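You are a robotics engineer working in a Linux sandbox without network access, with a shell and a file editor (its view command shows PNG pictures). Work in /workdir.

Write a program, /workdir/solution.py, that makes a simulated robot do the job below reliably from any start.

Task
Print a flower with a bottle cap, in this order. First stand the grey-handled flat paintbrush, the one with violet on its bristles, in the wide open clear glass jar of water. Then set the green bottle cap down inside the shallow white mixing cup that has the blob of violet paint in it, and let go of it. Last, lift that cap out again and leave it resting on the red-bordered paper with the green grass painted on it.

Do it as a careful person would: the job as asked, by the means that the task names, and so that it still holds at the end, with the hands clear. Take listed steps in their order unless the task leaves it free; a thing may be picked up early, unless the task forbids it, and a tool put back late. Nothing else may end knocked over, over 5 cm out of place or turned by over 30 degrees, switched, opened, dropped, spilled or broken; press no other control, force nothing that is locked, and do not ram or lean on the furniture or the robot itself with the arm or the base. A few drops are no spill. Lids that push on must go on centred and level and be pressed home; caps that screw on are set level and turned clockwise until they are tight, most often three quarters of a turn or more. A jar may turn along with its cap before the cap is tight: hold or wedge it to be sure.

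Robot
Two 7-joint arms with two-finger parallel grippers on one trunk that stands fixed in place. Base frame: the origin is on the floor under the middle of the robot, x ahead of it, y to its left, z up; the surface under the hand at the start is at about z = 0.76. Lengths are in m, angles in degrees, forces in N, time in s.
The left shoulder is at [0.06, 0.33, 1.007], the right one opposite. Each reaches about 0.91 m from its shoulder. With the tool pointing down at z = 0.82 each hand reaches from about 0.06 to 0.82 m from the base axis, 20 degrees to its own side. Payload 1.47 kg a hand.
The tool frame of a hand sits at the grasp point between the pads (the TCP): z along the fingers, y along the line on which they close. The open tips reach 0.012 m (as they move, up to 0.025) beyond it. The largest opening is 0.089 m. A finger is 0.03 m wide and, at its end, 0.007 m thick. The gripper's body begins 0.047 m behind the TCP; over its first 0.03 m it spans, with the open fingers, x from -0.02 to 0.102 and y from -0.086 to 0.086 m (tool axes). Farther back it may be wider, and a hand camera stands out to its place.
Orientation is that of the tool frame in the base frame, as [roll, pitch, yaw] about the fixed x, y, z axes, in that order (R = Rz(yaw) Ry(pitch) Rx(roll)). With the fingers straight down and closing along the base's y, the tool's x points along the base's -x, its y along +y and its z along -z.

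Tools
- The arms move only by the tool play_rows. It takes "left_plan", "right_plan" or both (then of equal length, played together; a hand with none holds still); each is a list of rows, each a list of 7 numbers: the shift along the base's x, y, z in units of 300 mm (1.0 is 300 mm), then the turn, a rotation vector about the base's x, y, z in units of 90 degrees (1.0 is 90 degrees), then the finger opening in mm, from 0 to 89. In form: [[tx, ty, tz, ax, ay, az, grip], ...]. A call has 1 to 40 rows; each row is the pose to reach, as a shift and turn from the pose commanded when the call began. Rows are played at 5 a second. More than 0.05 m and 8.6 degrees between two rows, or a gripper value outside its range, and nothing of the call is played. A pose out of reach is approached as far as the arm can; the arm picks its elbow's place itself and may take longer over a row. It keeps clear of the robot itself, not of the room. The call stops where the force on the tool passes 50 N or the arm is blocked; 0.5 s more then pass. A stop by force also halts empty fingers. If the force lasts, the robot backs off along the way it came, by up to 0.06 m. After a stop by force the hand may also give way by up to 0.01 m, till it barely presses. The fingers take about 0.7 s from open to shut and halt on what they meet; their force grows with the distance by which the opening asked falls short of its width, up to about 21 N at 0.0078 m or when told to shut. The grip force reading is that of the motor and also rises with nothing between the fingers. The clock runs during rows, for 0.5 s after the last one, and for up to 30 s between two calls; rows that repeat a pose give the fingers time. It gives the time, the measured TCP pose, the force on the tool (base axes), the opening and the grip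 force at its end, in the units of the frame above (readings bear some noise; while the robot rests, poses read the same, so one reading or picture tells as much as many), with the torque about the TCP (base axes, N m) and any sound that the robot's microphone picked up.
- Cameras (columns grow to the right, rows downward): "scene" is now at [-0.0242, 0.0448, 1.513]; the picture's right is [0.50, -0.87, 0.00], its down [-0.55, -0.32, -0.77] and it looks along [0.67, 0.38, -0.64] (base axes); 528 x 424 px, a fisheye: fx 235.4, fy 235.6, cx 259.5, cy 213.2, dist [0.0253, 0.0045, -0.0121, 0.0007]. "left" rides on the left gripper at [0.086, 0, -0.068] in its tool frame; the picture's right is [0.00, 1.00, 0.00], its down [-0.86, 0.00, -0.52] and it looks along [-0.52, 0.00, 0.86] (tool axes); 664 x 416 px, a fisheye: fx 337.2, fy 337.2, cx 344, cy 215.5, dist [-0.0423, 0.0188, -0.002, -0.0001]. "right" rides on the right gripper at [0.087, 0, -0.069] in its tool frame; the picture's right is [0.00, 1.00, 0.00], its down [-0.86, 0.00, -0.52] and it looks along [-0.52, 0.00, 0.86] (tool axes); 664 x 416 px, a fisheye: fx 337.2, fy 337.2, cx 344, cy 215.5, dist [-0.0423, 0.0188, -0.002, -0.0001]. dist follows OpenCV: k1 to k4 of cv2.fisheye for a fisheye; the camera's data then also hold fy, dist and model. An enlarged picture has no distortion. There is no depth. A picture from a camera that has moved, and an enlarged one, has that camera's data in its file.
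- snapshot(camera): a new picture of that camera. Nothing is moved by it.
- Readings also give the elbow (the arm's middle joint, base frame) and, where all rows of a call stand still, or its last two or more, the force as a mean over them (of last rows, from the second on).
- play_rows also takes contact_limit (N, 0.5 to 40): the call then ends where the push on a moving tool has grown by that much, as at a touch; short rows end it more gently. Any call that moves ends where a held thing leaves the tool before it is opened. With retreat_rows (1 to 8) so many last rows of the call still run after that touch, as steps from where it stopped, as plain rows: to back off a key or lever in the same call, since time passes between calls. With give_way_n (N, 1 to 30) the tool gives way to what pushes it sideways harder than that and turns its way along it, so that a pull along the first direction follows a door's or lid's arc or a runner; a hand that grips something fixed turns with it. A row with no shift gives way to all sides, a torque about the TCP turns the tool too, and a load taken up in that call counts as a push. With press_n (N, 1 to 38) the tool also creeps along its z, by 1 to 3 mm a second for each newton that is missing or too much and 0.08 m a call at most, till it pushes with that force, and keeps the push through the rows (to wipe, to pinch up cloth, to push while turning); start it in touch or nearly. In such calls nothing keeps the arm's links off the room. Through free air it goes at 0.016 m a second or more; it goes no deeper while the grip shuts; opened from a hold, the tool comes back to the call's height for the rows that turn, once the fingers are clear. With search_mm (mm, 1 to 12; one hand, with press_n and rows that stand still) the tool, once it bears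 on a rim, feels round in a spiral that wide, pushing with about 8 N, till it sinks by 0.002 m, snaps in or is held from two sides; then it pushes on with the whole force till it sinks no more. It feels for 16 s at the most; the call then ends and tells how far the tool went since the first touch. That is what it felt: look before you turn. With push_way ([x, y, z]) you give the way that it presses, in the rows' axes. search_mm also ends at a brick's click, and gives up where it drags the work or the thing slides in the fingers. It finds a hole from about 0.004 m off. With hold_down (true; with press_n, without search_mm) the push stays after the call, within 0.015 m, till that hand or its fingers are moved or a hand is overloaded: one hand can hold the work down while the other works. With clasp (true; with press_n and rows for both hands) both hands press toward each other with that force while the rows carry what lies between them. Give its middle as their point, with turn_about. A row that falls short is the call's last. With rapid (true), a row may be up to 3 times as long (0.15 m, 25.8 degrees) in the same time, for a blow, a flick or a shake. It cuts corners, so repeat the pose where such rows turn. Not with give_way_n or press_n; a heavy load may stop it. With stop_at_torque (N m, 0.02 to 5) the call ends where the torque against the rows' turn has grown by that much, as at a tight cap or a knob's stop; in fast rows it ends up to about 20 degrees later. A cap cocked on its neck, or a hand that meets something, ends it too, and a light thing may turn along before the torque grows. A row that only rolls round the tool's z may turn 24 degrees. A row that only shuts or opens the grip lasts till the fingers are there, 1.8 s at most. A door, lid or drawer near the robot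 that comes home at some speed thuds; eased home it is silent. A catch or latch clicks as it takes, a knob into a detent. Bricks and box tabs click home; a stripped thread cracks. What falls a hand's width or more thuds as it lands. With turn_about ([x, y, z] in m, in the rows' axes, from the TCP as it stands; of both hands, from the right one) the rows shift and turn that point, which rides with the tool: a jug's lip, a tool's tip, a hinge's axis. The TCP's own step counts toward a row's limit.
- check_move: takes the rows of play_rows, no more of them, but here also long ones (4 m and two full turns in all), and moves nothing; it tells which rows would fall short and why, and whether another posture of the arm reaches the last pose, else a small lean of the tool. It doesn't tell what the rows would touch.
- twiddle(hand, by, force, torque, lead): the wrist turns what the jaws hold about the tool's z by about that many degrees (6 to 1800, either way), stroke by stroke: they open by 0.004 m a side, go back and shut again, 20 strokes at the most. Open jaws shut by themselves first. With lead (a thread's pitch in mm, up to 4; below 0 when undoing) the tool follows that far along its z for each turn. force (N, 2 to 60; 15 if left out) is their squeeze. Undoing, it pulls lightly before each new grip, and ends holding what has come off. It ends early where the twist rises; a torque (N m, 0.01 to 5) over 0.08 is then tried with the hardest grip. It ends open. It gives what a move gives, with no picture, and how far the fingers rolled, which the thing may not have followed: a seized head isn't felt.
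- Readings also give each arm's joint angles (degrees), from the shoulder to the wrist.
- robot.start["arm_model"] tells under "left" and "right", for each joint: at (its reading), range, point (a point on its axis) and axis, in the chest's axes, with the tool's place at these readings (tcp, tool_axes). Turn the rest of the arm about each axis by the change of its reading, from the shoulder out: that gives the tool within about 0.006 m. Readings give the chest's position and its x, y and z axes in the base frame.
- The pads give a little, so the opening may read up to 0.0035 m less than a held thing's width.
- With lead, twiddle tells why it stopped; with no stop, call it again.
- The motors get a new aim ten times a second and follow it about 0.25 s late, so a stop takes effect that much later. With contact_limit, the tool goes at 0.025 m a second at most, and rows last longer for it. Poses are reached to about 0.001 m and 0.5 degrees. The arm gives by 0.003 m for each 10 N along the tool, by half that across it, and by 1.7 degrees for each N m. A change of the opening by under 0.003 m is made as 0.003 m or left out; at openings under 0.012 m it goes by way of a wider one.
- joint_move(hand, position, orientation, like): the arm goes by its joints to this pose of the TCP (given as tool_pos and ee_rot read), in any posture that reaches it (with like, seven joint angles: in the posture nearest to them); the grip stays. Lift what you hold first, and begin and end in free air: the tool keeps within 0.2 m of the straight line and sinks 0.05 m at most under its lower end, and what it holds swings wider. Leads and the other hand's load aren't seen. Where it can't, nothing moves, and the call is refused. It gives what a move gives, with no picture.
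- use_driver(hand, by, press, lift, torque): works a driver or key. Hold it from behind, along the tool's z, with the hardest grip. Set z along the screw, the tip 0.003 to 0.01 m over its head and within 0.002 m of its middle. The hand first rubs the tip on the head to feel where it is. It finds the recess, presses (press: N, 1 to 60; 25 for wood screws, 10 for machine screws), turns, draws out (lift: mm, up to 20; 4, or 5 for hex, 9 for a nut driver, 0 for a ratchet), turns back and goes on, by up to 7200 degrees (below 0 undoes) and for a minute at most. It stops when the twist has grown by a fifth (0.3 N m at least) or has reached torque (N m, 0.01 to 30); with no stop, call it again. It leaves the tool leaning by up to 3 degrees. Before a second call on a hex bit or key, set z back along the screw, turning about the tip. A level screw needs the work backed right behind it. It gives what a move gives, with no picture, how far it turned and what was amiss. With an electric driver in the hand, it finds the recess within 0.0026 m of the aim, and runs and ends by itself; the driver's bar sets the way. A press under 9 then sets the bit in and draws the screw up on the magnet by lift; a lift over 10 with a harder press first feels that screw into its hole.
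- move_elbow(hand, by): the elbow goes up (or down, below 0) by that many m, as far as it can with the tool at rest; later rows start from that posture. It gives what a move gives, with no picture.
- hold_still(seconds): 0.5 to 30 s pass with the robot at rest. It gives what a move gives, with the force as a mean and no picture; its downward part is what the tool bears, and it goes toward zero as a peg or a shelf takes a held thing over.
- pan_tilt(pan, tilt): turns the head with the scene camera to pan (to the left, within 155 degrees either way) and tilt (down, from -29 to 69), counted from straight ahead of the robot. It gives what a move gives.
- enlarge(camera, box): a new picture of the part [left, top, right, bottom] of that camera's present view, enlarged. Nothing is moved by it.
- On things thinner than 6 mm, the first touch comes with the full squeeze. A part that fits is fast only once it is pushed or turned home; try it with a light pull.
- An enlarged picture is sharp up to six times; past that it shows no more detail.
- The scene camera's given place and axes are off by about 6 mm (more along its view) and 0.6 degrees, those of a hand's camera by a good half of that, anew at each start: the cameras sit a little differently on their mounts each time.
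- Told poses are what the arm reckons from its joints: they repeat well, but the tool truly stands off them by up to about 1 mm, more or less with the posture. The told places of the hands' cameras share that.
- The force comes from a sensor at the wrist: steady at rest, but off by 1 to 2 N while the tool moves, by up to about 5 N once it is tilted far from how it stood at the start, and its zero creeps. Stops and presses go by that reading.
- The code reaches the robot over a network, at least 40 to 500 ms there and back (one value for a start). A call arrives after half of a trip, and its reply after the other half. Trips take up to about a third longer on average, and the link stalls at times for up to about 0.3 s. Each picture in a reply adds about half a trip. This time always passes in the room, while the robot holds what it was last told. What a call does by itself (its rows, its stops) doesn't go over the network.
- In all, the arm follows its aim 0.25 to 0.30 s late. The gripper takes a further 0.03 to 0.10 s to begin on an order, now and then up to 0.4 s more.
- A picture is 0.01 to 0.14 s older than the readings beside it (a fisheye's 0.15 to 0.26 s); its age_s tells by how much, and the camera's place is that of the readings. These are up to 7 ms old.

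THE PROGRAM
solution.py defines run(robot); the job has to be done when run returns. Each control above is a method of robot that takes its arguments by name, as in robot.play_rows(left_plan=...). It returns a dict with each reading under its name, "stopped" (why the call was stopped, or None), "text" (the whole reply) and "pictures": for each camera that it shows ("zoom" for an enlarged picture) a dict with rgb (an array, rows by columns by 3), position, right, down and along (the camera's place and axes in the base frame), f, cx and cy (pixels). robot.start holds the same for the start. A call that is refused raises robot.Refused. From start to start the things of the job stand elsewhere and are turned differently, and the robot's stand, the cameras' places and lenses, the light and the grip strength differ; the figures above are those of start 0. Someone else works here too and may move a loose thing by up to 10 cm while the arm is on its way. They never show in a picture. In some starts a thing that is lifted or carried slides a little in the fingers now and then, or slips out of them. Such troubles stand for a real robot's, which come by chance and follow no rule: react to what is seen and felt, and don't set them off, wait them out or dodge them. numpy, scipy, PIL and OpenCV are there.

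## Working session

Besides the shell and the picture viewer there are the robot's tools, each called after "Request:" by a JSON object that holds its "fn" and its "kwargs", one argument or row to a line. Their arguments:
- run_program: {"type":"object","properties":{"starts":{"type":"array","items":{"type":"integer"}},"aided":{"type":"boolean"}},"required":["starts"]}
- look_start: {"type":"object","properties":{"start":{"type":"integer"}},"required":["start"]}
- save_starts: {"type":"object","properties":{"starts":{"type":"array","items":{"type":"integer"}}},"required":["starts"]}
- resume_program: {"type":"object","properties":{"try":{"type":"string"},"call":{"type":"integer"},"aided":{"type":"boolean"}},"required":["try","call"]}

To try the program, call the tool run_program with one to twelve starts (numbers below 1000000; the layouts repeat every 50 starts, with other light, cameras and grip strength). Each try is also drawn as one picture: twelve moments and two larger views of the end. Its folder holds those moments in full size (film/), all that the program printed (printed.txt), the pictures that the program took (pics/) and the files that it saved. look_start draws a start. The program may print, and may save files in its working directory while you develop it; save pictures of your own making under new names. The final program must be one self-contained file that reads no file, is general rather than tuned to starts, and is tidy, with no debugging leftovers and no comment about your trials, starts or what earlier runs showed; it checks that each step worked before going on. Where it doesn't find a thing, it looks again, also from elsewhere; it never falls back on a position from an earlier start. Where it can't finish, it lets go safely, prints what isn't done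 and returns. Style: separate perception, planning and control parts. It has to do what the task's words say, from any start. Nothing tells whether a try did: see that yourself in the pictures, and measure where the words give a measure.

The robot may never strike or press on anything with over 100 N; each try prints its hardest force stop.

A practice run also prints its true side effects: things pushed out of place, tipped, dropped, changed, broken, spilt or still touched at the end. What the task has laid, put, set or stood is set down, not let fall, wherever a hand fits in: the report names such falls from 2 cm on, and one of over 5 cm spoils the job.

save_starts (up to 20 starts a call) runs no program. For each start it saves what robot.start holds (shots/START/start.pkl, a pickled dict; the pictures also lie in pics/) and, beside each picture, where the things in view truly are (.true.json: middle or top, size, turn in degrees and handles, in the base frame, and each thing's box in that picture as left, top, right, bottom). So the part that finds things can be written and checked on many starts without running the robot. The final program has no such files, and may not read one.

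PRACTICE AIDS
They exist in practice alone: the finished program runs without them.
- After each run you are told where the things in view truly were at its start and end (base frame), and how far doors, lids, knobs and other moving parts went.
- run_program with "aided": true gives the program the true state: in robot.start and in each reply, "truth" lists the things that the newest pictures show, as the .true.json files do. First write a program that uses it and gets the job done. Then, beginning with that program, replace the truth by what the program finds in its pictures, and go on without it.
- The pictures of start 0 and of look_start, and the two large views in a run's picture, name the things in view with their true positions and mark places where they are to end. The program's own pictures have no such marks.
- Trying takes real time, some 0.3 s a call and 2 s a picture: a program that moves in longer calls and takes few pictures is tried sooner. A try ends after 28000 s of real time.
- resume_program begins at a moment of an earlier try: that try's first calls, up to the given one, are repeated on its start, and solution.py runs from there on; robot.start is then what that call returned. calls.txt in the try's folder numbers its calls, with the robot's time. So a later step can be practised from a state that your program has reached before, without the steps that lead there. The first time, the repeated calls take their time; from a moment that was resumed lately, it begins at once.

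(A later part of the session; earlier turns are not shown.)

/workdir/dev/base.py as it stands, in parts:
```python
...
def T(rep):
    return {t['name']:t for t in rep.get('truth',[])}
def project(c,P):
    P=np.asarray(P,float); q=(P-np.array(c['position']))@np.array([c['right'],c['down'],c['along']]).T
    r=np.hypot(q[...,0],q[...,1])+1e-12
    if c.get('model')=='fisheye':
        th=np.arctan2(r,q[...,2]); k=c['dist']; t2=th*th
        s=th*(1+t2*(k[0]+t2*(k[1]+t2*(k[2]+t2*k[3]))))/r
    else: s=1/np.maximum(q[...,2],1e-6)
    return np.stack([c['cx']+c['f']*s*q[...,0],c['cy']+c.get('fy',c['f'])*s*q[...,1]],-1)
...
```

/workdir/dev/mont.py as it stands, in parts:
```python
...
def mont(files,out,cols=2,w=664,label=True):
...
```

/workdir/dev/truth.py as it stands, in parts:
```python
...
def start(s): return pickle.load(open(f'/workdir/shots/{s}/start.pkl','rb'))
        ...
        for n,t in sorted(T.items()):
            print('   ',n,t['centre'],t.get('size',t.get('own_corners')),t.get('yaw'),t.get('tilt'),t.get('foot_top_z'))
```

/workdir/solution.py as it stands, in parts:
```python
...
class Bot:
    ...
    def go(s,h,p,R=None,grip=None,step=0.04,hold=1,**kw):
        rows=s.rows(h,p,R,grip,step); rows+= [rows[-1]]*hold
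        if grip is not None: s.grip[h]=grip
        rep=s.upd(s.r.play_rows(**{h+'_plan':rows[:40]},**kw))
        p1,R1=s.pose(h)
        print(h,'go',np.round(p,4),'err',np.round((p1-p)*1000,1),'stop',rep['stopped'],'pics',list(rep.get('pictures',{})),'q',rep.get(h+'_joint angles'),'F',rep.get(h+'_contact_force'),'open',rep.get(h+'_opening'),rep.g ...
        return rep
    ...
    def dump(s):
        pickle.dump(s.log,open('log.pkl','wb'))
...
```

View /workdir/view/a.png

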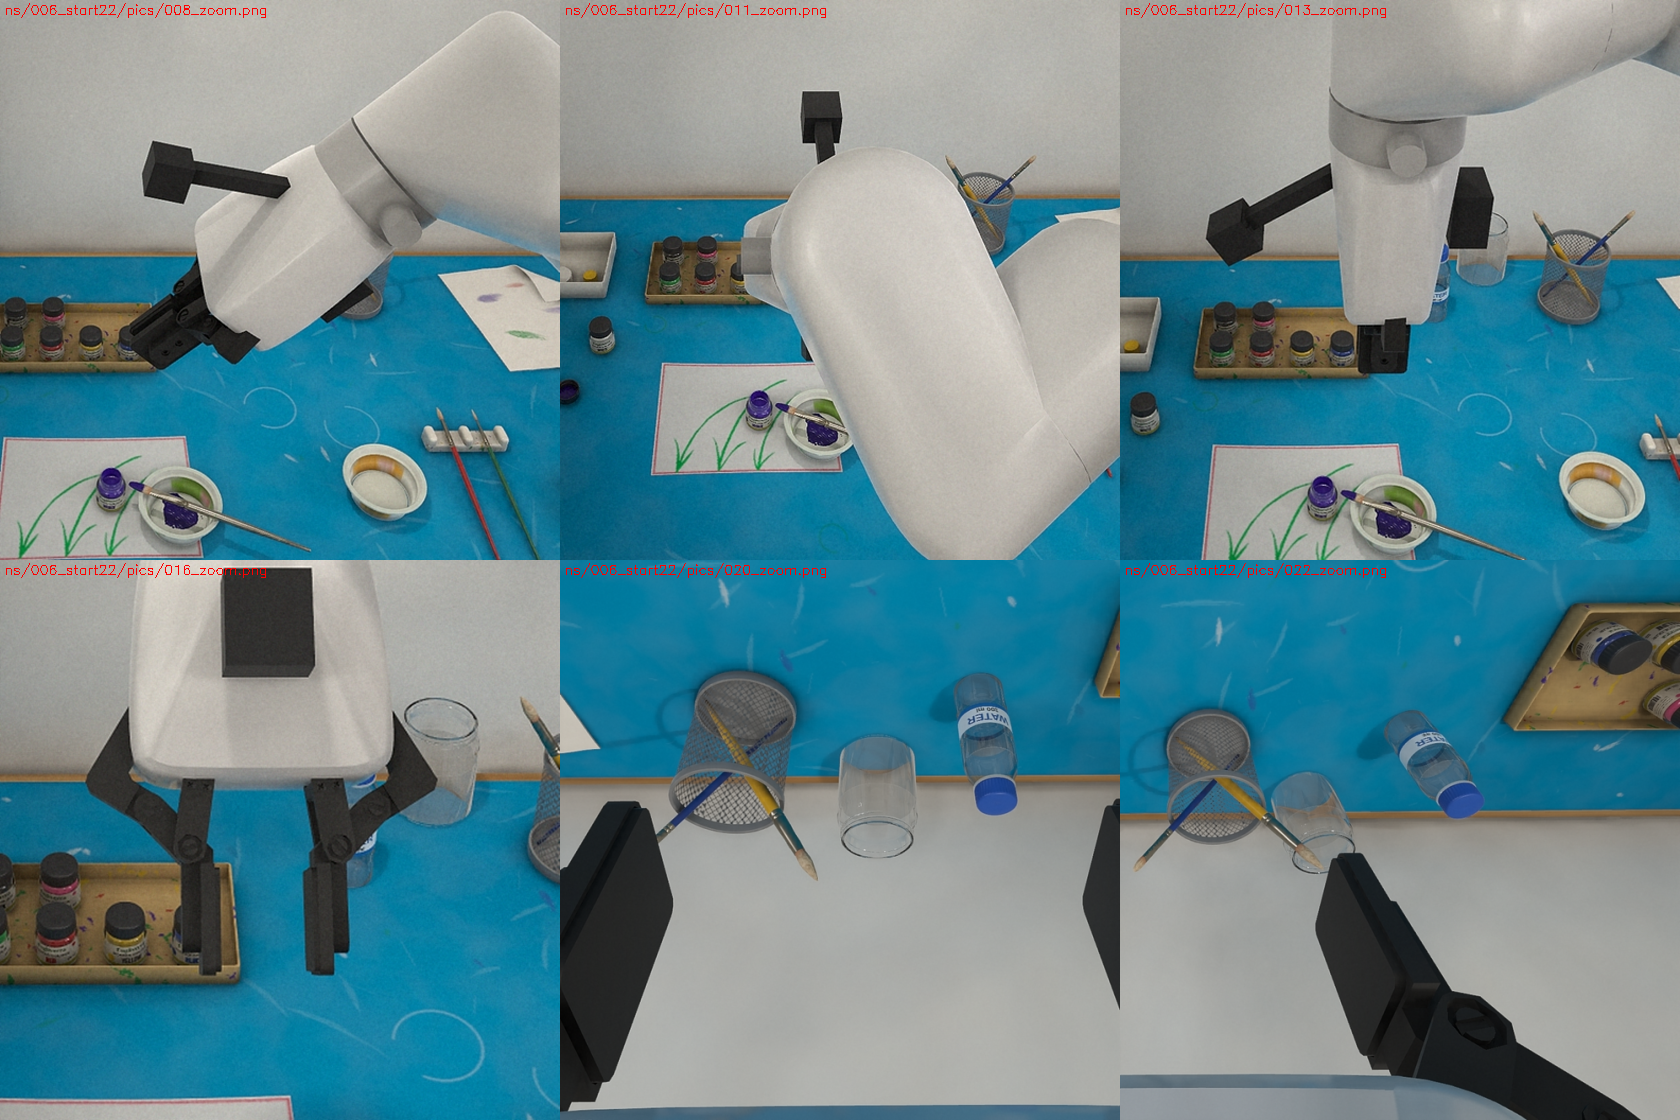

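```bash
cd /workdir; cat > dev/fing.py <<'E'
import sys; sys.path.insert(0,'/workdir/dev')
from base import *; from truth import *; from mont import mont
ims=[]
for s,h in ((0,'left'),(1,'right'),(5,'left'),(9,'right')):
    d=start(s); c=d['pictures'][h]; p=np.array(d[h+'_tool_pos']); R=Rot.from_euler('xyz',d[h+'_ee_rot'],degrees=True).as_matrix()
    print(R.T@(c['position']-p), R.T@c['along'], c['f'],c['cx'],c['cy'],c['dist'],c['rgb'].shape,d[h+'_opening'])
    K=5
    im=cv2.resize((255*(c['rgb']/255.)**0.6).astype(np.uint8)[...,::-1],None,fx=K,fy=K,interpolation=cv2.INTER_CUBIC)
    w=d[h+'_opening']/2
    for sg in (-1,1):
        for a,b_ in (((.015,w,.0126),(-.015,w,.0126)),((-.015,w,.0126),(-.015,w,-.02)),((.015,w,.0126),(.015,w+.007,.0126)),((.015,w+.007,.0126),(.015,w+.007,-.02))):
            P=np.linspace(a,b_,8)*[1,sg,1]
            for u,v in project(c,p+P@R.T): cv2.circle(im,(int((u+.5)*K),int((v+.5)*K)),2,(0,0,255),-1)
    ims.append(np.hstack([im[255*K:395*K,140*K:270*K],im[255*K:395*K,420*K:550*K]]))
mont(ims,'/workdir/view/a.png',2,800)
E
python3 dev/fing.py
```

```text
[ 0.0852  0.0006 -0.068 ] [-5.179e-01  2.000e-04  8.554e-01] 337.2 344.0 215.5 [-0.0423  0.0188 -0.002  -0.0001] (416, 664, 3) 0.0888
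[ 8.64000000e-02  1.91044901e-17 -6.96000000e-02] [-5.173e-01 -5.000e-04  8.558e-01] 337.2 344.0 215.5 [-0.0423  0.0188 -0.002  -0.0001] (416, 664, 3) 0.0887
[ 0.08662313  0.00064903 -0.06974892] [-0.51759191  0.00170076  0.85559794] 337.2 344.0 215.5 [-0.0423  0.0188 -0.002  -0.0001] (416, 664, 3) 0.089
[ 0.0863 -0.0005 -0.07  ] [-5.174e-01 -6.000e-04  8.557e-01] 337.2 344.0 215.5 [-0.0423  0.0188 -0.002  -0.0001] (416, 664, 3) 0.0888
```

View /workdir/view/a.png

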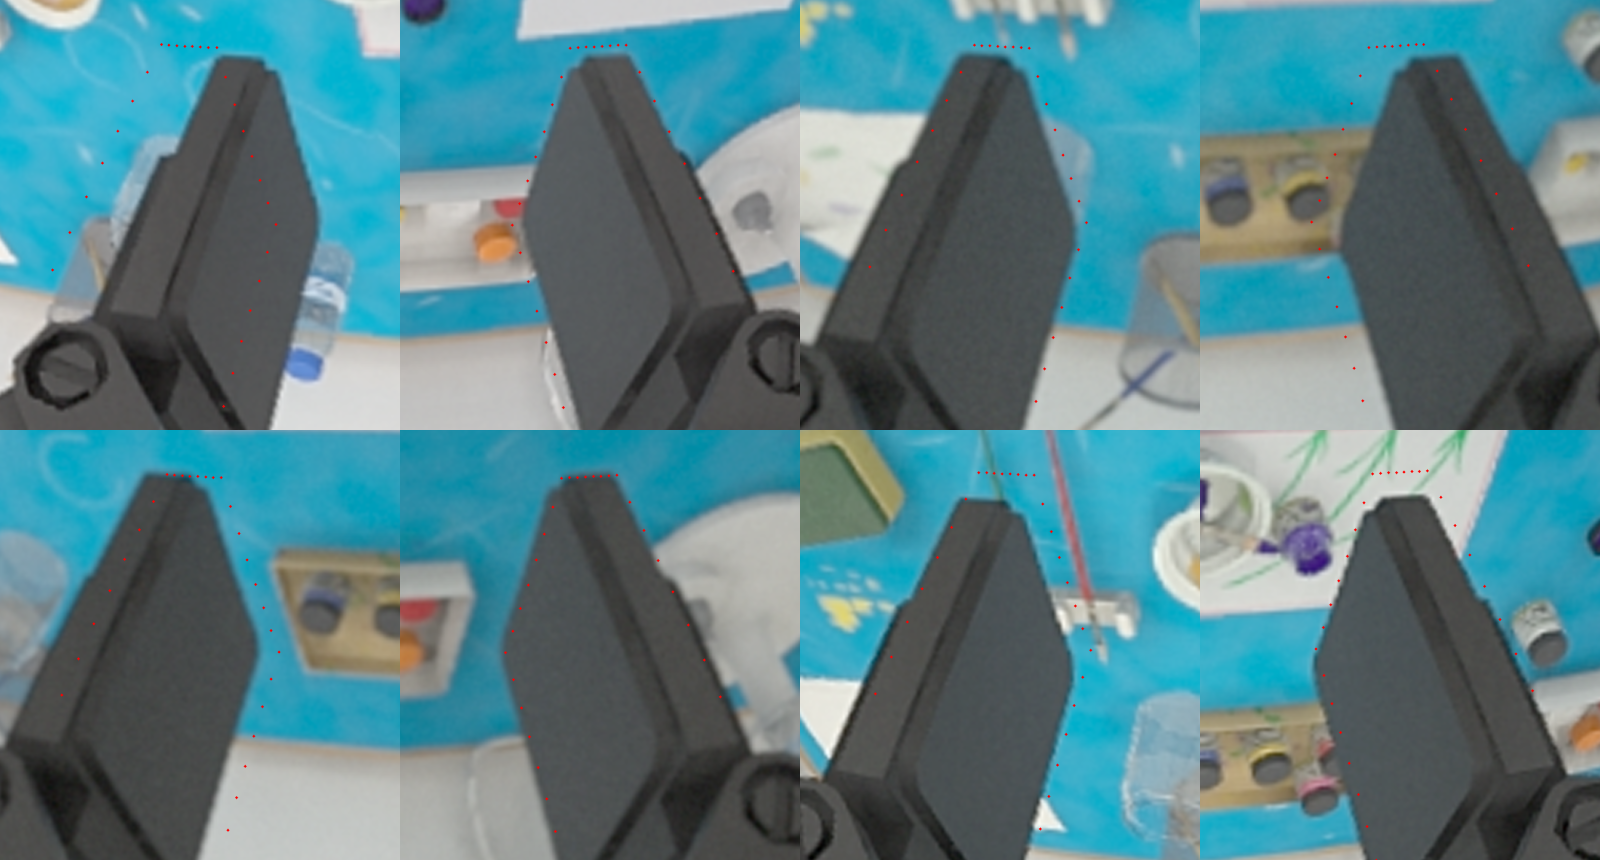

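```bash
cd /workdir; cat > dev/aided.py <<'E'
import numpy as np, cv2, pickle
from scipy.spatial.transform import Rotation as Rot
SH={'left':np.array([.06,.33,1.007]),'right':np.array([.06,-.33,1.007])}
def frame(heading, lean=0.0):
    return (Rot.from_euler('z',heading,degrees=True)*Rot.from_euler('y',180-lean,degrees=True)).as_matrix()
def project(c,P):
    P=np.asarray(P,float); q=(P-np.array(c['position']))@np.array([c['right'],c['down'],c['along']]).T
    r=np.hypot(q[...,0],q[...,1])+1e-12
    if c.get('model')=='fisheye':
        th=np.arctan2(r,q[...,2]); k=c['dist']; t2=th*th
        s=th*(1+t2*(k[0]+t2*(k[1]+t2*(k[2]+t2*k[3]))))/r
    else: s=1/np.maximum(q[...,2],1e-6)
    return np.stack([c['cx']+c['f']*s*q[...,0],c['cy']+c.get('fy',c['f'])*s*q[...,1]],-1)
def az(h,p): return np.degrees(np.arctan2(p[1]-SH[h][1],p[0]-SH[h][0]))
def hv(a): return np.array([np.cos(np.radians(a)),np.sin(np.radians(a)),0])
class Bot:
    def __init__(s,robot):
        s.r=robot; s.last=dict(robot.start); s.grip={'left':89.,'right':89.}; s.log=[]; s.ang={'left':(0,0),'right':(0,0)}
        s.T={}; s.f=open('log.txt','w'); s.upd(robot.start)
    def say(s,*a): print(*a,file=s.f,flush=True)
    def upd(s,rep):
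        s.last.update({k:v for k,v in rep.items() if k!='pictures'})
        for t in rep.get('truth',[]):
            o=s.T.get(t['name'])
            if o and t['name']!='paint jar lid' and (np.linalg.norm(np.subtract(o['centre'],t['centre']))>0.0015 or abs(o.get('tilt',0)-t.get('tilt',0))>2): s.say('      *',t['name'],t['centre'],t.get('yaw'),t.get('tilt'),t.get('foot_top_z'))
            s.T[t['name']]=t
        return rep
    def c(s,n): return np.array(s.T[n]['centre'])
    def pose(s,h):
        return np.array(s.last[h+'_tool_pos']),Rot.from_euler('xyz',s.last[h+'_ee_rot'],degrees=True).as_matrix()
    def go(s,h,p,hd=None,ln=None,grip=None,step=0.035,hold=1,**kw):
        p=np.array(p,float); p0,R0=s.pose(h); h0,l0=s.ang[h]; hd=h0 if hd is None else hd; ln=l0 if ln is None else ln
        turn=np.hypot(hd-h0,ln-l0)
        if turn>170:
            s.go(h,(p+p0)/2,(hd+h0)/2,(ln+l0)/2,grip,step,0); return s.go(h,p,hd,ln,grip,step,hold,**kw)
        if grip is not None: s.grip[h]=grip
        n=int(max(1,np.ceil(np.linalg.norm(p-p0)/step),np.ceil(turn/7.5)))
        rows=[[*map(float,(p-p0)*k/n/.3),*map(float,Rot.from_matrix(frame(h0+(hd-h0)*k/n,l0+(ln-l0)*k/n)@R0.T).as_rotvec(degrees=True)/90),float(s.grip[h])] for k in range(1,n+1)]
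        rep=s.r.play_rows(**{h+'_plan':(rows+[rows[-1]]*hold)[:40]},**kw); s.ang[h]=(hd,ln); s.last.update(rep)
        p1,R1=s.pose(h)
        s.say(rep['t'],h,np.round(p,3),round(hd),round(ln),'err',np.round((p1-p)*1000,1),round(np.degrees(Rot.from_matrix(R1@frame(hd,ln).T).magnitude()),1),'q',np.round(rep[h+'_joint angles']).astype(int),'F',rep[h+'_contact_force'],'o',rep[h+'_opening'],rep[h+'_grip_force'],rep['stopped'] or '',[l for l in rep['text'].split('\n') if 'sound' in l or 'heard' in l] or '')
        return s.upd(rep)
    def keep(s,tag,c,rep):
        s.log.append((tag,c,rep,{k:v for k,v in s.last.items() if k.startswith(('left','right'))},dict(s.T))); return rep
    def snap(s,c,tag=''):
        s.say('   snap',tag); return s.keep(tag,c,s.upd(s.r.snapshot(camera=c)))
    def cam(b,h):
        c0=b.r.start['pictures'][h]; p0=np.array(b.r.start[h+'_tool_pos']); R0=Rot.from_euler('xyz',b.r.start[h+'_ee_rot'],degrees=True).as_matrix()
        p,R=b.pose(h); D=R@R0.T; c=dict(c0)
        c['position']=p+D@(c0['position']-p0)
        for k in ('right','down','along'): c[k]=D@c0[k]
        return c
    def zoom(b,h,P,rad,tag=''):
        c=b.cam(h); u,v=project(c,P); r=c['f']*rad/np.linalg.norm(np.array(P)-c['position'])
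        H,W=c['rgb'].shape[:2]; b.say('   zoom',tag)
        return b.keep(tag,h,b.upd(b.r.enlarge(camera=h,box=[int(max(0,u-r)),int(max(0,v-r)),int(min(W,u+r)),int(min(H,v+r))])))
    def view(b,h,cam,target,hd_back):
        d=np.subtract(target,cam); a=np.degrees(np.arctan2(d[1],d[0])); off=np.degrees(np.arctan2(np.hypot(*d[:2]),-d[2]))
        hd,ln=(a+180,-off-31+6) if hd_back else (a,off-31+6)
        R=frame(hd,ln); return b.go(h,np.array(cam)-R@[.086,0,-.069],hd,ln,step=0.045)
BR='wide flat paintbrush'
def brush(b):
    j=b.c('water jar') if 'water jar' in b.T else None
    b.go('right',[0.60,-0.20,1.05],-10,12,step=.045); b.snap('right','jarwide'); b.zoom('right',[0.82,-0.22,0.8],0.2,'jarwidez')
    j=b.c('water jar'); a=az('right',j)
    b.view('right',j+hv(a-30)*-0.17+[0,0,0.28],j,False); b.zoom('right',j,0.11,'jar1')
    b.view('right',j+hv(a-65)*-0.20+[0,0,0.28],j,False); b.zoom('right',j,0.11,'jar2')
    br=b.c(BR); b.go('right',br+[-0.03,-0.06,0.15],-114,-25,step=.045); b.zoom('right',br,0.12,'brush1')
    for k in range(3):
        br=b.c(BR); d=hv(b.T[BR]['yaw']); hd=b.T[BR]['yaw']-180; R=frame(hd,-45)
        G=br+d*(0.0935-0.155)-R[:,2]*0.008
        b.go('right',G+[0,0,0.06],hd,-45,grip=35); b.snap('right','brush2')
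        if np.linalg.norm(b.c(BR)-br)<0.003: break
    b.go('right',G,step=0.015,contact_limit=5)
    b.go('right',G,grip=0,hold=2)
    b.go('right',G+[0,0,0.08],step=0.02); b.snap('right','held')
    j=b.c('water jar'); hd=az('right',j)-18; ln=55; R=frame(hd,ln)
    cam=j+hv(hd+125)*0.36; cam[2]=1.09
    b.go('left',[0.45,0.2,1.05],60,-30,step=.045)
    b.view('left',cam,[j[0],j[1],0.86],True); b.zoom('left',[j[0],j[1],0.86],0.12,'obs0')
    tip=np.array([0,0,.008])+0.155*np.array([.7071,0,.7071]); u=R@[.7071,0,.7071]
    b.go('right',[0.58,-0.15,1.0],-60,0)
    for k in range(3):
        j=b.c('water jar'); top=np.array([j[0],j[1],0.772])-u*0.105
        b.go('right',top-R@tip,hd,ln); b.zoom('left',[j[0],j[1],0.86],0.12,'obs1'); 
        if np.linalg.norm(b.c('water jar')-j)<0.003: break
    b.snap('right','hover')
    if b.last['right_opening']<0.002: b.say('BRUSH LOST'); b.go('right',[0.45,-0.2,1.1],-20,0); b.snap('right','lost'); b.snap('scene','lost'); return
    p,R=b.pose('right'); cb=R.T@(b.c(BR)-p); b.say('brush centre in tool',np.round(cb,4),'expected',np.round(tip-0.0935*np.array([.7071,0,.7071]),4))
    b.go('right',top+u*0.07-R@tip,step=0.02); b.zoom('left',[j[0],j[1],0.85],0.12,'obs2')
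    b.go('right',top+u*0.117-R@tip,step=0.004,contact_limit=3); b.zoom('left',[j[0],j[1],0.85],0.12,'obs3')
    p,R=b.pose('right'); b.say('tip at',np.round(p+R@tip,4))
    b.go('right',p,grip=25,hold=2)
    b.go('right',p-R[:,2]*0.06+[0,0,0.04],step=0.02); b.zoom('left',[j[0],j[1],0.85],0.12,'obs4')
    b.go('right',[0.5,-0.3,1.05],-20,15,step=.045)
def cap(b):
    b.go('left',[0.45,0.22,1.05],120,-20,step=.045); b.snap('left','capwide')
    for k in range(3):
        c=b.c('bottle cap'); hd=az('left',c)+180
        b.go('left',[c[0],c[1],0.88],hd,0,grip=50,step=.045); b.zoom('left',c,0.08,'cap1')
        if np.linalg.norm(b.c('bottle cap')-c)<0.003: break
    b.go('left',[c[0],c[1],0.81]); b.snap('left','cap2')
    b.go('left',[c[0],c[1],0.79],step=0.01,contact_limit=4)
    b.go('left',[c[0],c[1],0.79],grip=0,hold=2)
    b.go('left',[c[0],c[1],0.86],step=0.02); b.snap('left','capheld')
    for k in range(3):
        u=b.c('mixing cup'); hd=az('left',u)+180
        b.go('left',[u[0],u[1],0.87],hd,0); b.zoom('left',u,0.07,'cup1')
        if np.linalg.norm(b.c('mixing cup')-u)<0.003: break
    if b.last['left_opening']<0.02: b.say('CAP LOST'); b.go('left',[0.45,0.2,1.05],120,-20,grip=89); b.snap('left','lost'); return
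    b.go('left',[u[0],u[1],0.825]); b.snap('left','cup2')
    b.go('left',[u[0],u[1],0.783],step=0.003,contact_limit=2.5); p,_=b.pose('left')
    b.go('left',p,grip=33,hold=2); b.snap('left','cup3')
    b.go('left',[u[0],u[1],0.87],step=0.02); b.zoom('left',u,0.07,'cup4')
    c=b.c('bottle cap')
    b.go('left',[c[0],c[1],0.825]); b.go('left',[c[0],c[1],p[2]],step=0.003,contact_limit=2.5)
    b.go('left',b.pose('left')[0],grip=0,hold=2)
    b.go('left',[c[0],c[1],0.86],step=0.015)
    g=b.c('grass painting')+[0.02,0.05,0]
    b.go('left',[g[0],g[1],0.87],az('left',g)+180); b.snap('left','paper')
    b.go('left',[g[0],g[1],0.80]); b.go('left',[g[0],g[1],0.783],step=0.003,contact_limit=2.5)
    b.go('left',b.pose('left')[0],grip=45,hold=2)
    b.go('left',[g[0],g[1],0.90],step=0.02); b.snap('left','end')
def run(robot):
    b=Bot(robot)
    try: brush(b); cap(b)
    finally: pickle.dump(b.log,open('log.pkl','wb'))
E
cp dev/aided.py solution.py
```

```text
(no output)
```

Request:
{"fn": "run_program", "kwargs": {
  "starts": [0,22],
  "aided": true
}}

```text
start 0: the program crashed; ended at 6 s after 8 calls; force stops 0; side effects: none; picture: runs/007_start0/film.png
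truly, at the start (base frame, m): wide flat paintbrush middle [0.563, -0.021, 0.794], turned 66.0 degrees; water jar middle [0.804, -0.168, 0.804], turned 31.0 degrees; bottle cap middle [0.449, 0.388, 0.766], turned -7.0 degrees; mixing cup middle [0.583, 0.013, 0.775], turned -90.0 degrees; grass painting middle [0.611, 0.099, 0.76], its own corners [[0.537, 0.203, 0.76], [0.54, -0.008, 0.76], [0.688, -0.005, 0.76], [0.687, 0.205, 0.76]], 100% lying open; spare mixing cup middle [0.61, -0.205, 0.775], turned -50.0 degrees
truly, at the end (base frame, m): wide flat paintbrush middle [0.563, -0.021, 0.794], turned 66.0 degrees; water jar middle [0.804, -0.168, 0.804], turned 31.0 degrees; bottle cap middle [0.449, 0.388, 0.766], turned -7.0 degrees; mixing cup middle [0.583, 0.013, 0.775], turned -90.0 degrees; grass painting middle [0.611, 0.099, 0.76], its own corners [[0.537, 0.203, 0.76], [0.54, -0.008, 0.76], [0.688, -0.005, 0.76], [0.687, 0.205, 0.76]], 100% lying open; water bottle cap middle [0.9, -0.07, 0.867], turned -90.0 degrees; thick round paintbrush middle [0.912, -0.241, 0.843], turned 87.0 degrees; small water bottle middle [0.9, -0.07, 0.816], turned -90.0 degrees; spare mixing cup middle [0.61, -0.205, 0.775], turned -50.0 degrees; narrow flat paintbrush middle [0.929, -0.277, 0.838], turned -91.0 degrees; paint jar lid middle [0.813, 0.055, 0.796], turned -95.0 degrees; round paintbrush middle [0.622, -0.3, 0.771], turned 0.0 degrees; brush rest middle [0.675, -0.32, 0.77], turned -90.0 degrees; brush pot middle [0.92, -0.26, 0.809], turned -90.0 degrees; blue paint jar middle [0.813, 0.055, 0.781], turned -95.0 degrees; fine liner brush middle [0.62, -0.34, 0.77], turned 0.0 degrees
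Traceback (most recent call last):
  File "solution.py", line 126, in run
    try: brush(b); cap(b)
         ~~~~~^^^
  File "solution.py", line 68, in brush
    br=b.c(BR); b.go('right',br+[-0.03,-0.06,0.15],-114,-25,step=.045); b.zoom('right',br,0.12,'brush1')
                ~~~~^^^^^^^^^^^^^^^^^^^^^^^^^^^^^^^^^^^^^^^^^^^^^^^^^^
  File "solution.py", line 39, in go
    rep=s.r.play_rows(**{h+'_plan':(rows+[rows[-1]]*hold)[:40]},**kw); s.ang[h]=(hd,ln); s.last.update(rep)
Refused: row 1 steps farther than a row can; nothing moved

start 22: the program crashed; ended at 6 s after 6 calls; force stops 0; side effects: none; picture: runs/007_start22/film.png
truly, at the start (base frame, m): wide flat paintbrush middle [0.513, -0.121, 0.794], turned 66.0 degrees; water jar middle [0.938, -0.252, 0.804], turned 171.0 degrees; bottle cap middle [0.71, 0.353, 0.766], turned -36.0 degrees; mixing cup middle [0.533, -0.087, 0.775], turned -90.0 degrees; grass painting middle [0.561, -0.001, 0.76], its own corners [[0.487, 0.103, 0.76], [0.49, -0.108, 0.76], [0.638, -0.105, 0.76], [0.637, 0.105, 0.76]], 100% lying open; paint jar lid middle [0.59, 0.215, 0.765], turned -70.0 degrees; violet paint jar middle [0.555, -0.017, 0.779], turned -98.0 degrees
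truly, at the end (base frame, m): wide flat paintbrush middle [0.513, -0.121, 0.794], turned 66.0 degrees; water jar middle [0.938, -0.252, 0.804], turned 171.0 degrees; bottle cap middle [0.71, 0.353, 0.766], turned -36.0 degrees; mixing cup middle [0.533, -0.087, 0.775], turned -90.0 degrees; grass painting middle [0.561, -0.001, 0.76], its own corners [[0.487, 0.103, 0.76], [0.49, -0.108, 0.76], [0.638, -0.105, 0.76], [0.637, 0.105, 0.76]], 100% lying open; water bottle cap middle [0.85, -0.17, 0.867], turned -90.0 degrees; thick round paintbrush middle [0.862, -0.341, 0.843], turned 87.0 degrees; small water bottle middle [0.85, -0.17, 0.816], turned -90.0 degrees; narrow flat paintbrush middle [0.879, -0.377, 0.838], turned -91.0 degrees; paint jar lid middle [0.763, -0.045, 0.796], turned -95.0 degrees; brush pot middle [0.87, -0.36, 0.809], turned -90.0 degrees; blue paint jar middle [0.763, -0.045, 0.781], turned -95.0 degrees; paint jar lid middle [0.763, 0.005, 0.796], turned -70.0 degrees; yellow paint jar middle [0.763, 0.005, 0.781], turned -70.0 degrees; spare mixing cup middle [0.56, -0.305, 0.775], turned -50.0 degrees; paint jar lid middle [0.763, 0.055, 0.796], turned -104.0 degrees
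Traceback (most recent call last):
  File "solution.py", line 126, in run
    try: brush(b); cap(b)
         ~~~~~^^^
  File "solution.py", line 67, in brush
    b.view('right',j+hv(a-65)*-0.20+[0,0,0.28],j,False); b.zoom('right',j,0.11,'jar2')
    ~~~~~~^^^^^^^^^^^^^^^^^^^^^^^^^^^^^^^^^^^^^^^^^^^^^
  File "solution.py", line 60, in view
    R=frame(hd,ln); return b.go(h,np.array(cam)-R@[.086,0,-.069],hd,ln,step=0.045)
                           ~~~~^^^^^^^^^^^^^^^^^^^^^^^^^^^^^^^^^^^^^^^^^^^^^^^^^^^
  File "solution.py", line 39, in go
    rep=s.r.play_rows(**{h+'_plan':(rows+[rows[-1]]*hold)[:40]},**kw); s.ang[h]=(hd,ln); s.last.update(rep)
Refused: row 1 steps farther than a row can; nothing moved
```

```bash
cd /workdir; ls runs; cat runs/*7_start0/log.txt
```

```text
002_start1
004_start0
005_start0
006_start22
007_start0
007_start22
2.0 right [ 0.6  -0.2   1.05] -10 12 err [ 0.3  0.  -0.5] 0.3 q [  48    7  -34   99   -1   64 -156] F [0.3, -0.3, -0.1] o 0.0888 0.1  
   snap jarwide
   zoom jarwidez
4.4 right [ 0.731 -0.145  1.025] -18 6 err [-1.4  0.4  0.1] 0.5 q [  23   57  -28   25   20   95 -152] F [0.2, 0.4, 0.6] o 0.0888 0.0  
   zoom jar1
5.8 right [ 0.742 -0.086  1.032] -53 11 err [-12.4 -55.3  -6.2] 33.9 q [  23   55  -24   27   17   94 -149] F [0.4, 0.0, 0.2] o 0.0888 0.1  
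   zoom jar2
```

```bash
cd /workdir; python3 - <<'E'
s=open('dev/aided.py').read()
old=s[s.index("    def view(b,h"):s.index("BR='wide")]
new='''    def view(b,h,target,a,off,dist):
        for k in range(40):
            cam=np.array(target)+dist*(-hv(a)*np.sin(np.radians(off))+[0,0,np.cos(np.radians(off))])
            hd,ln=a+(180 if h=='left' else -180),-off-25
            R=frame(hd,ln); p=cam-R@[.086,0,-.069]
            if stretch(h,p,R)<0.63: break
            if off<50: off+=3
            else: dist+=0.02
        b.say('view',off,dist)
        return b.go(h,p,hd,ln,step=0.045)
def stretch(h,p,R):
    v=p-0.247*R[:,2]-SH[h]; al=v@R[:,2]
    return np.hypot(al,np.linalg.norm(v-al*R[:,2])-0.076)
'''
s=s.replace(old,new)
s=s.replace("b.go('right',[0.60,-0.20,1.05],-10,12,step=.045); b.snap","b.view('right',[0.82,-0.22,0.8],8,32,0.42); b.snap")
s=s.replace("b.view('right',j+hv(a-30)*-0.17+[0,0,0.28],j,False)","b.view('right',j,a-40,25,0.30)")
s=s.replace("b.view('right',j+hv(a-65)*-0.20+[0,0,0.28],j,False)","b.view('right',j,a+40,25,0.30)")
s=s.replace("""    cam=j+hv(hd+125)*0.36; cam[2]=1.09
    b.go('left',[0.45,0.2,1.05],60,-30,step=.045)
    b.view('left',cam,[j[0],j[1],0.86],True);""","""    b.go('left',[0.45,0.2,1.05],60,-30,step=.045)
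    b.view('left',[j[0],j[1],0.86],hd-45,56,0.42);""")
open('dev/aided.py','w').write(s)
E
cp dev/aided.py solution.py
```

```text
(no output)
```

Request:
{"fn": "run_program", "kwargs": {
  "starts": [0],
  "aided": true
}}

```text
start 0: the program crashed; ended at 13 s after 9 calls; force stops 0; side effects: none; picture: runs/008_start0/film.png
truly, at the start (base frame, m): wide flat paintbrush middle [0.563, -0.021, 0.794], turned 66.0 degrees; water jar middle [0.804, -0.168, 0.804], turned 31.0 degrees; bottle cap middle [0.449, 0.388, 0.766], turned -7.0 degrees; mixing cup middle [0.583, 0.013, 0.775], turned -90.0 degrees; grass painting middle [0.611, 0.099, 0.76], its own corners [[0.537, 0.203, 0.76], [0.54, -0.008, 0.76], [0.688, -0.005, 0.76], [0.687, 0.205, 0.76]], 100% lying open; spare mixing cup middle [0.61, -0.205, 0.775], turned -50.0 degrees
truly, at the end (base frame, m): wide flat paintbrush middle [0.563, -0.021, 0.794], turned 66.0 degrees; water jar middle [0.804, -0.168, 0.804], turned 31.0 degrees; bottle cap middle [0.449, 0.388, 0.766], turned -7.0 degrees; mixing cup middle [0.583, 0.013, 0.775], turned -90.0 degrees; grass painting middle [0.611, 0.099, 0.76], its own corners [[0.537, 0.203, 0.76], [0.54, -0.008, 0.76], [0.688, -0.005, 0.76], [0.687, 0.205, 0.76]], 100% lying open; brush rest middle [0.675, -0.32, 0.77], turned -90.0 degrees; round paintbrush middle [0.622, -0.3, 0.771], turned 0.0 degrees; spare mixing cup middle [0.61, -0.205, 0.775], turned -50.0 degrees; thick round paintbrush middle [0.912, -0.241, 0.843], turned 87.0 degrees; fine liner brush middle [0.62, -0.34, 0.77], turned 0.0 degrees; narrow flat paintbrush middle [0.929, -0.277, 0.838], turned -91.0 degrees; brush pot middle [0.92, -0.26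, 0.809], turned -90.0 degrees; water bottle cap middle [0.9, -0.07, 0.867], turned -90.0 degrees; small water bottle middle [0.9, -0.07, 0.816], turned -90.0 degrees; sponge middle [0.58, -0.46, 0.776]; paint jar lid middle [0.813, 0.055, 0.796], turned -95.0 degrees
truly, parts that move: spare paint drawer slides from 0 (shut) to 320 (open) mm: 0 at the start, 0 to 0 on the way, 0 at the end
Traceback (most recent call last):
  File "solution.py", line 134, in run
    try: brush(b); cap(b)
         ~~~~~^^^
  File "solution.py", line 77, in brush
    br=b.c(BR); b.go('right',br+[-0.03,-0.06,0.15],-114,-25,step=.045); b.zoom('right',br,0.12,'brush1')
                ~~~~^^^^^^^^^^^^^^^^^^^^^^^^^^^^^^^^^^^^^^^^^^^^^^^^^^
  File "solution.py", line 39, in go
    rep=s.r.play_rows(**{h+'_plan':(rows+[rows[-1]]*hold)[:40]},**kw); s.ang[h]=(hd,ln); s.last.update(rep)
Refused: row 1 steps farther than a row can; nothing moved
```

```bash
cd /workdir; cat runs/008_start0/log.txt
```

```text
view 32 0.42
3.2 right [ 0.488 -0.196  1.079] -86 -28 err [ 0.2  0.5 -0.3] 0.3 q [ 41 -10 -34 112  24  76 -93] F [1.1, -0.1, 0.0] o 0.0888 0.1  
6.7 right [ 0.611 -0.249  1.046] -172 -57 err [-0.4 -0.2  0.1] 0.5 q [ 26  -7  -7 138  53 -12 -48] F [0.4, 0.1, 0.2] o 0.0888 0.2  
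   snap jarwide
   zoom jarwidez
view 25 0.3
9.5 right [ 0.69  -0.108  0.966] -208 -50 err [-0.1 -0.3 -0.2] 0.4 q [ 27  59  27  45 105 -71 -92] F [0.0, 0.4, 0.0] o 0.0888 0.0  
   zoom jar1
view 25 0.3
12.4 right [ 0.725 -0.27   0.966] -128 -50 err [-6.5 29.7  0.5] 14.6 q [ -40   81  107   80   92  -58 -176] F [0.3, -0.3, 0.6] o 0.0888 0.1  
   zoom jar2
```

```bash
cd /workdir; cat > dev/kin.py <<'E'
import numpy as np
from scipy.spatial.transform import Rotation as Rot
class ArmModel:
    """Forward and inverse kinematics of one arm, for many poses at once."""
    REST = np.array([20.0, 10.0, 0.0, 100.0, 0.0, 60.0, 0.0])
    STIFFNESS = np.array([0.1, 0.3, 1.0, 0.05, 0.5, 0.3, 0.15])

    def __init__(self, start, side):
        model = start["arm_model"][side]
        chest, axes = np.array(start["chest position"]), np.array(start["chest axes"])
        self.zero = np.array(model["at"])
        self.limits = np.array(model["range"])
        self.points = chest + np.array(model["point"]) @ axes
        self.axes = np.array(model["axis"]) @ axes
        self.axes /= np.linalg.norm(self.axes, axis=1, keepdims=True)
        self.tcp = chest + np.array(model["tcp"]) @ axes
        self.tool = (np.array(model["tool_axes"]) @ axes).T
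        self.shoulder = self.points[0]

    def forward(self, q):
        turn, shift = np.tile(np.eye(3), (len(q), 1, 1)), np.zeros((len(q), 3))
        points, axes = [], []
        for point, axis, angle in zip(self.points, self.axes, (q - self.zero).T):
            points.append(turn @ point + shift)
            axes.append(turn @ axis)
            turn = turn @ Rot.from_rotvec(np.radians(angle)[:, None] * axis).as_matrix()
            shift = points[-1] - turn @ point
        return turn @ self.tcp + shift, turn @ self.tool, np.stack(points, 1), np.stack(axes, 1)

    def solve(self, p, R, q, rounds=60, pull=0.15):
        q = np.array(np.broadcast_to(q, (len(p), 7)), float)
        for k in range(rounds):
            at, turned, points, axes = self.forward(q)
            error = np.hstack([(p - at) / 0.3, Rot.from_matrix(R @ turned.transpose(0, 2, 1)).as_rotvec()])
            J = np.concatenate([np.cross(axes, at[:, None] - points) / 0.3, axes], 2).transpose(0, 2, 1)
            inverse = J.transpose(0, 2, 1) @ np.linalg.inv(J @ J.transpose(0, 2, 1) + 1e-3 * np.eye(6))
            over = np.maximum(q - (self.limits[:, 1] - 30), 0) + np.minimum(q - (self.limits[:, 0] + 30), 0)
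            drift = -np.radians(self.STIFFNESS * (q - self.REST) + 3 * over) * (pull if k < rounds - 8 else 0)
            step = drift + (inverse @ (error - (J @ drift[..., None])[..., 0])[..., None])[..., 0]
            step *= 0.3 / np.maximum(0.3, np.abs(step).max(1, keepdims=True))
            q = np.clip(q + np.degrees(step), self.limits[:, 0] + 5, self.limits[:, 1] - 5)
        return q, np.linalg.norm(error, axis=1)
E
cat > dev/t1.py <<'E'
import sys,time; sys.path.insert(0,'/workdir/dev')
from kin import *; from truth import *; from aided import frame,hv,az
np.set_printoptions(suppress=True,linewidth=160)
d=start(0); A=ArmModel(d,'right')
p,R,pts,ax=A.forward(np.array([[27.3, 4.8, 0.6, 146.5, -0.1, 28.7, 28.0],[51.6, 28.3, -45.7, 116.0, -43.6, -8.1, -115.4]])); print(p,R.round(2))
def show(name,poses):
    P=np.array([x[0] for x in poses]);R=np.array([frame(*x[1:]) for x in poses])
    for q7 in (-100,):
        t=time.time();q,e=A.solve(P,R,[20,10,0,100,0,60,q7]);t=time.time()-t
        pts=A.forward(q)[2]
        for x,qq,ee,pt in zip(poses,q,e,pts): print(name,np.round(x[0],3),x[1:],qq.round(),round(ee,3),'elbow',pt[3].round(2),'wrist',pt[4].round(2))
    print(t)
show('grasp',[([x,y,.8],-114,l) for x,y in ((.485,-.18),(.485,-.08),(.585,-.18),(.585,-.08)) for l in (-30,-45,-55)])
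L=[]
for j in ((.712,-.091),(.8,-.17),(.79,-.445),(.94,-.25)):
  for dh in (-10,-25):
    for ln in (32,45,58):
        hd=round(az('right',j))+dh; R=frame(hd,ln); tip=np.array([0,0,.008])+0.155*np.array([.7071,0,.7071])
        L.append((np.array([*j,.77])-R@tip,hd,ln))
show('ins',L)
E
python3 dev/t1.py
```

```text
[[ 0.40059535 -0.14968106  0.78467846]
 [ 0.70442134 -0.16821167  0.92963132]] [[[ 1.   -0.   -0.  ]
  [-0.   -1.   -0.  ]
  [-0.    0.   -1.  ]]

 [[-0.64  0.    0.77]
  [ 0.    1.   -0.  ]
  [-0.77 -0.   -0.64]]]
grasp [ 0.485 -0.18   0.8  ] (-114, -30) [  11.    9.    5.  142.   68.   24. -113.] 0.0 elbow [ 0.15 -0.31  1.29] wrist [ 0.38 -0.24  1.03]
grasp [ 0.485 -0.18   0.8  ] (-114, -45) [   8.   10.    1.  142.   92.   37. -140.] 0.0 elbow [ 0.16 -0.32  1.29] wrist [ 0.39 -0.28  1.02]
grasp [ 0.485 -0.18   0.8  ] (-114, -55) [   3.   13.   -0.  143.   99.   48. -151.] 0.0 elbow [ 0.18 -0.32  1.28] wrist [ 0.39 -0.31  1.  ]
grasp [ 0.485 -0.08   0.8  ] (-114, -30) [  21.   14.   10.  136.   70.   16. -103.] 0.0 elbow [ 0.17 -0.28  1.28] wrist [ 0.37 -0.15  1.02]
grasp [ 0.485 -0.08   0.8  ] (-114, -45) [  25.   14.   -1.  137.  105.   29. -139.] 0.0 elbow [ 0.17 -0.28  1.28] wrist [ 0.38 -0.18  1.01]
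grasp [ 0.485 -0.08   0.8  ] (-114, -55) [  23.   16.   -3.  139.  114.   42. -152.] 0.0 elbow [ 0.18 -0.28  1.27] wrist [ 0.39 -0.21  1.  ]
grasp [ 0.585 -0.18   0.8  ] (-114, -30) [  -2.   23.   14.  123.   50.   25. -100.] 0.0 elbow [ 0.22 -0.32  1.26] wrist [ 0.47 -0.25  1.02]
grasp [ 0.585 -0.18   0.8  ] (-114, -45) [  -1.   24.    8.  123.   80.   35. -130.] 0.0 elbow [ 0.23 -0.33  1.25] wrist [ 0.47 -0.28  1.01]
grasp [ 0.585 -0.18   0.8  ] (-114, -55) [  -4.   26.    7.  124.   90.   45. -142.] 0.0 elbow [ 0.24 -0.34  1.25] wrist [ 0.47 -0.31  0.99]
grasp [ 0.585 -0.08   0.8  ] (-114, -30) [  3.  28.  21. 119.  42.  17. -84.] 0.0 elbow [ 0.24 -0.3   1.24] wrist [ 0.46 -0.17  1.01]
grasp [ 0.585 -0.08   0.8  ] (-114, -45) [  12.   27.    8.  119.   88.   28. -127.] 0.0 elbow [ 0.23 -0.29  1.24] wrist [ 0.47 -0.19  1.01]
grasp [ 0.585 -0.08   0.8  ] (-114, -55) [  12.   28.    4.  120.  102.   39. -142.] 0.0 elbow [ 0.24 -0.29  1.24] wrist [ 0.47 -0.21  0.99]
0.016524553298950195
ins [ 0.742 -0.086  0.928] (10, 32) [  10.   34.   13.   90.  -26.   27. -152.] 0.0 elbow [ 0.26 -0.28  1.22] wrist [ 0.56 -0.15  1.1 ]
ins [ 0.706 -0.092  0.931] (10, 45) [  24.   25.   -7.  108.  -47.    4. -126.] 0.0 elbow [ 0.22 -0.27  1.25] wrist [ 0.51 -0.19  1.07]
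ins [ 0.671 -0.098  0.925] (10, 58) [   8.   21.   11.  109. -131.   13.  -47.] 0.0 elbow [ 0.21 -0.3   1.26] wrist [ 0.5  -0.18  1.1 ]
ins [ 0.743 -0.094  0.928] (-5, 32) [  21.   34.    0.   87.  -26.   32. -134.] 0.0 elbow [ 0.25 -0.25  1.22] wrist [ 0.56 -0.13  1.11]
ins [ 0.706 -0.091  0.931] (-5, 45) [  29.   26.   -9.  103.  -58.   18. -102.] 0.0 elbow [ 0.22 -0.25  1.25] wrist [ 0.51 -0.15  1.09]
ins [ 0.671 -0.087  0.925] (-5, 58) [  29.   21.   -4.  111. -103.   25.  -58.] 0.0 elbow [ 0.2  -0.26  1.26] wrist [ 0.48 -0.14  1.09]
ins [ 0.831 -0.169  0.928] (2, 32) [   4.   48.   13.   67.  -25.   36. -155.] 0.0 elbow [ 0.31 -0.3   1.17] wrist [ 0.64 -0.21  1.1 ]
ins [ 0.794 -0.17   0.931] (2, 45) [  12.   36.   -2.   92.  -36.    9. -138.] 0.0 elbow [ 0.27 -0.29  1.21] wrist [ 0.58 -0.23  1.07]
ins [ 0.758 -0.171  0.925] (2, 58) [  46.   39.  -40.  110.  -13.  -19. -142.] 0.0 elbow [ 0.23 -0.2   1.21] wrist [ 0.52 -0.23  1.01]
ins [ 0.83  -0.177  0.928] (-13, 32) [  14.   49.   -1.   63.  -21.   41. -140.] 0.0 elbow [ 0.31 -0.27  1.16] wrist [ 0.64 -0.18  1.11]
ins [ 0.794 -0.169  0.931] (-13, 45) [  21.   37.   -9.   87.  -45.   21. -114.] 0.0 elbow [ 0.27 -0.26  1.21] wrist [ 0.59 -0.19  1.08]
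ins [ 0.759 -0.161  0.925] (-13, 58) [ 25.  32. -11.  96. -91.  20. -67.] 0.0 elbow [ 0.24 -0.26  1.23] wrist [ 0.55 -0.19  1.08]
ins [ 0.819 -0.455  0.928] (-19, 32) [ -17.   43.   13.   74.  -25.   33. -154.] 0.0 elbow [ 0.29 -0.39  1.19] wrist [ 0.63 -0.42  1.1 ]
ins [ 0.785 -0.443  0.931] (-19, 45) [  -7.   33.   -4.   97.  -37.    7. -136.] 0.0 elbow [ 0.26 -0.36  1.23] wrist [ 0.57 -0.42  1.07]
ins [ 0.751 -0.431  0.925] (-19, 58) [ -17.   29.    7.   99. -123.   10.  -55.] 0.0 elbow [ 0.24 -0.38  1.24] wrist [ 0.55 -0.43  1.09]
ins [ 0.815 -0.462  0.928] (-34, 32) [  -6.   44.   -1.   71.  -22.   38. -139.] 0.0 elbow [ 0.3  -0.36  1.18] wrist [ 0.64 -0.4   1.11]
ins [ 0.785 -0.442  0.931] (-34, 45) [   1.   34.  -11.   92.  -47.   19. -112.] 0.0 elbow [ 0.27 -0.34  1.22] wrist [ 0.58 -0.39  1.09]
ins [ 0.755 -0.422  0.925] (-34, 58) [  4.  29. -11. 101. -95.  21. -64.] 0.0 elbow [ 0.25 -0.33  1.24] wrist [ 0.56 -0.37  1.08]
ins [ 0.971 -0.253  0.928] (-5, 32) [   7.   67.   -3.   34.   -4.   46. -167.] 0.244 elbow [ 0.35 -0.3   1.07] wrist [ 0.7  -0.27  1.08]
ins [ 0.934 -0.25   0.931] (-5, 45) [   7.   79.   -2.   18.  -10.   40. -162.] 0.021 elbow [ 0.36 -0.3   1.01] wrist [ 0.7  -0.25  1.05]
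ins [ 0.899 -0.246  0.925] (-5, 58) [  11.   56.  -13.   66.  -42.    2. -124.] 0.0 elbow [ 0.33 -0.29  1.13] wrist [ 0.66 -0.29  1.02]
ins [ 0.969 -0.26   0.928] (-20, 32) [  10.   69.  -11.   31.   -4.   50. -150.] 0.27 elbow [ 0.35 -0.29  1.07] wrist [ 0.7  -0.25  1.09]
ins [ 0.935 -0.248  0.931] (-20, 45) [  14.   70.  -18.   33.  -10.   39. -141.] 0.063 elbow [ 0.35 -0.27  1.06] wrist [ 0.7  -0.23  1.06]
ins [ 0.901 -0.236  0.925] (-20, 58) [  18.   59.  -17.   58.  -49.   20. -105.] 0.0 elbow [ 0.33 -0.26  1.12] wrist [ 0.67 -0.23  1.04]
0.020084857940673828
```

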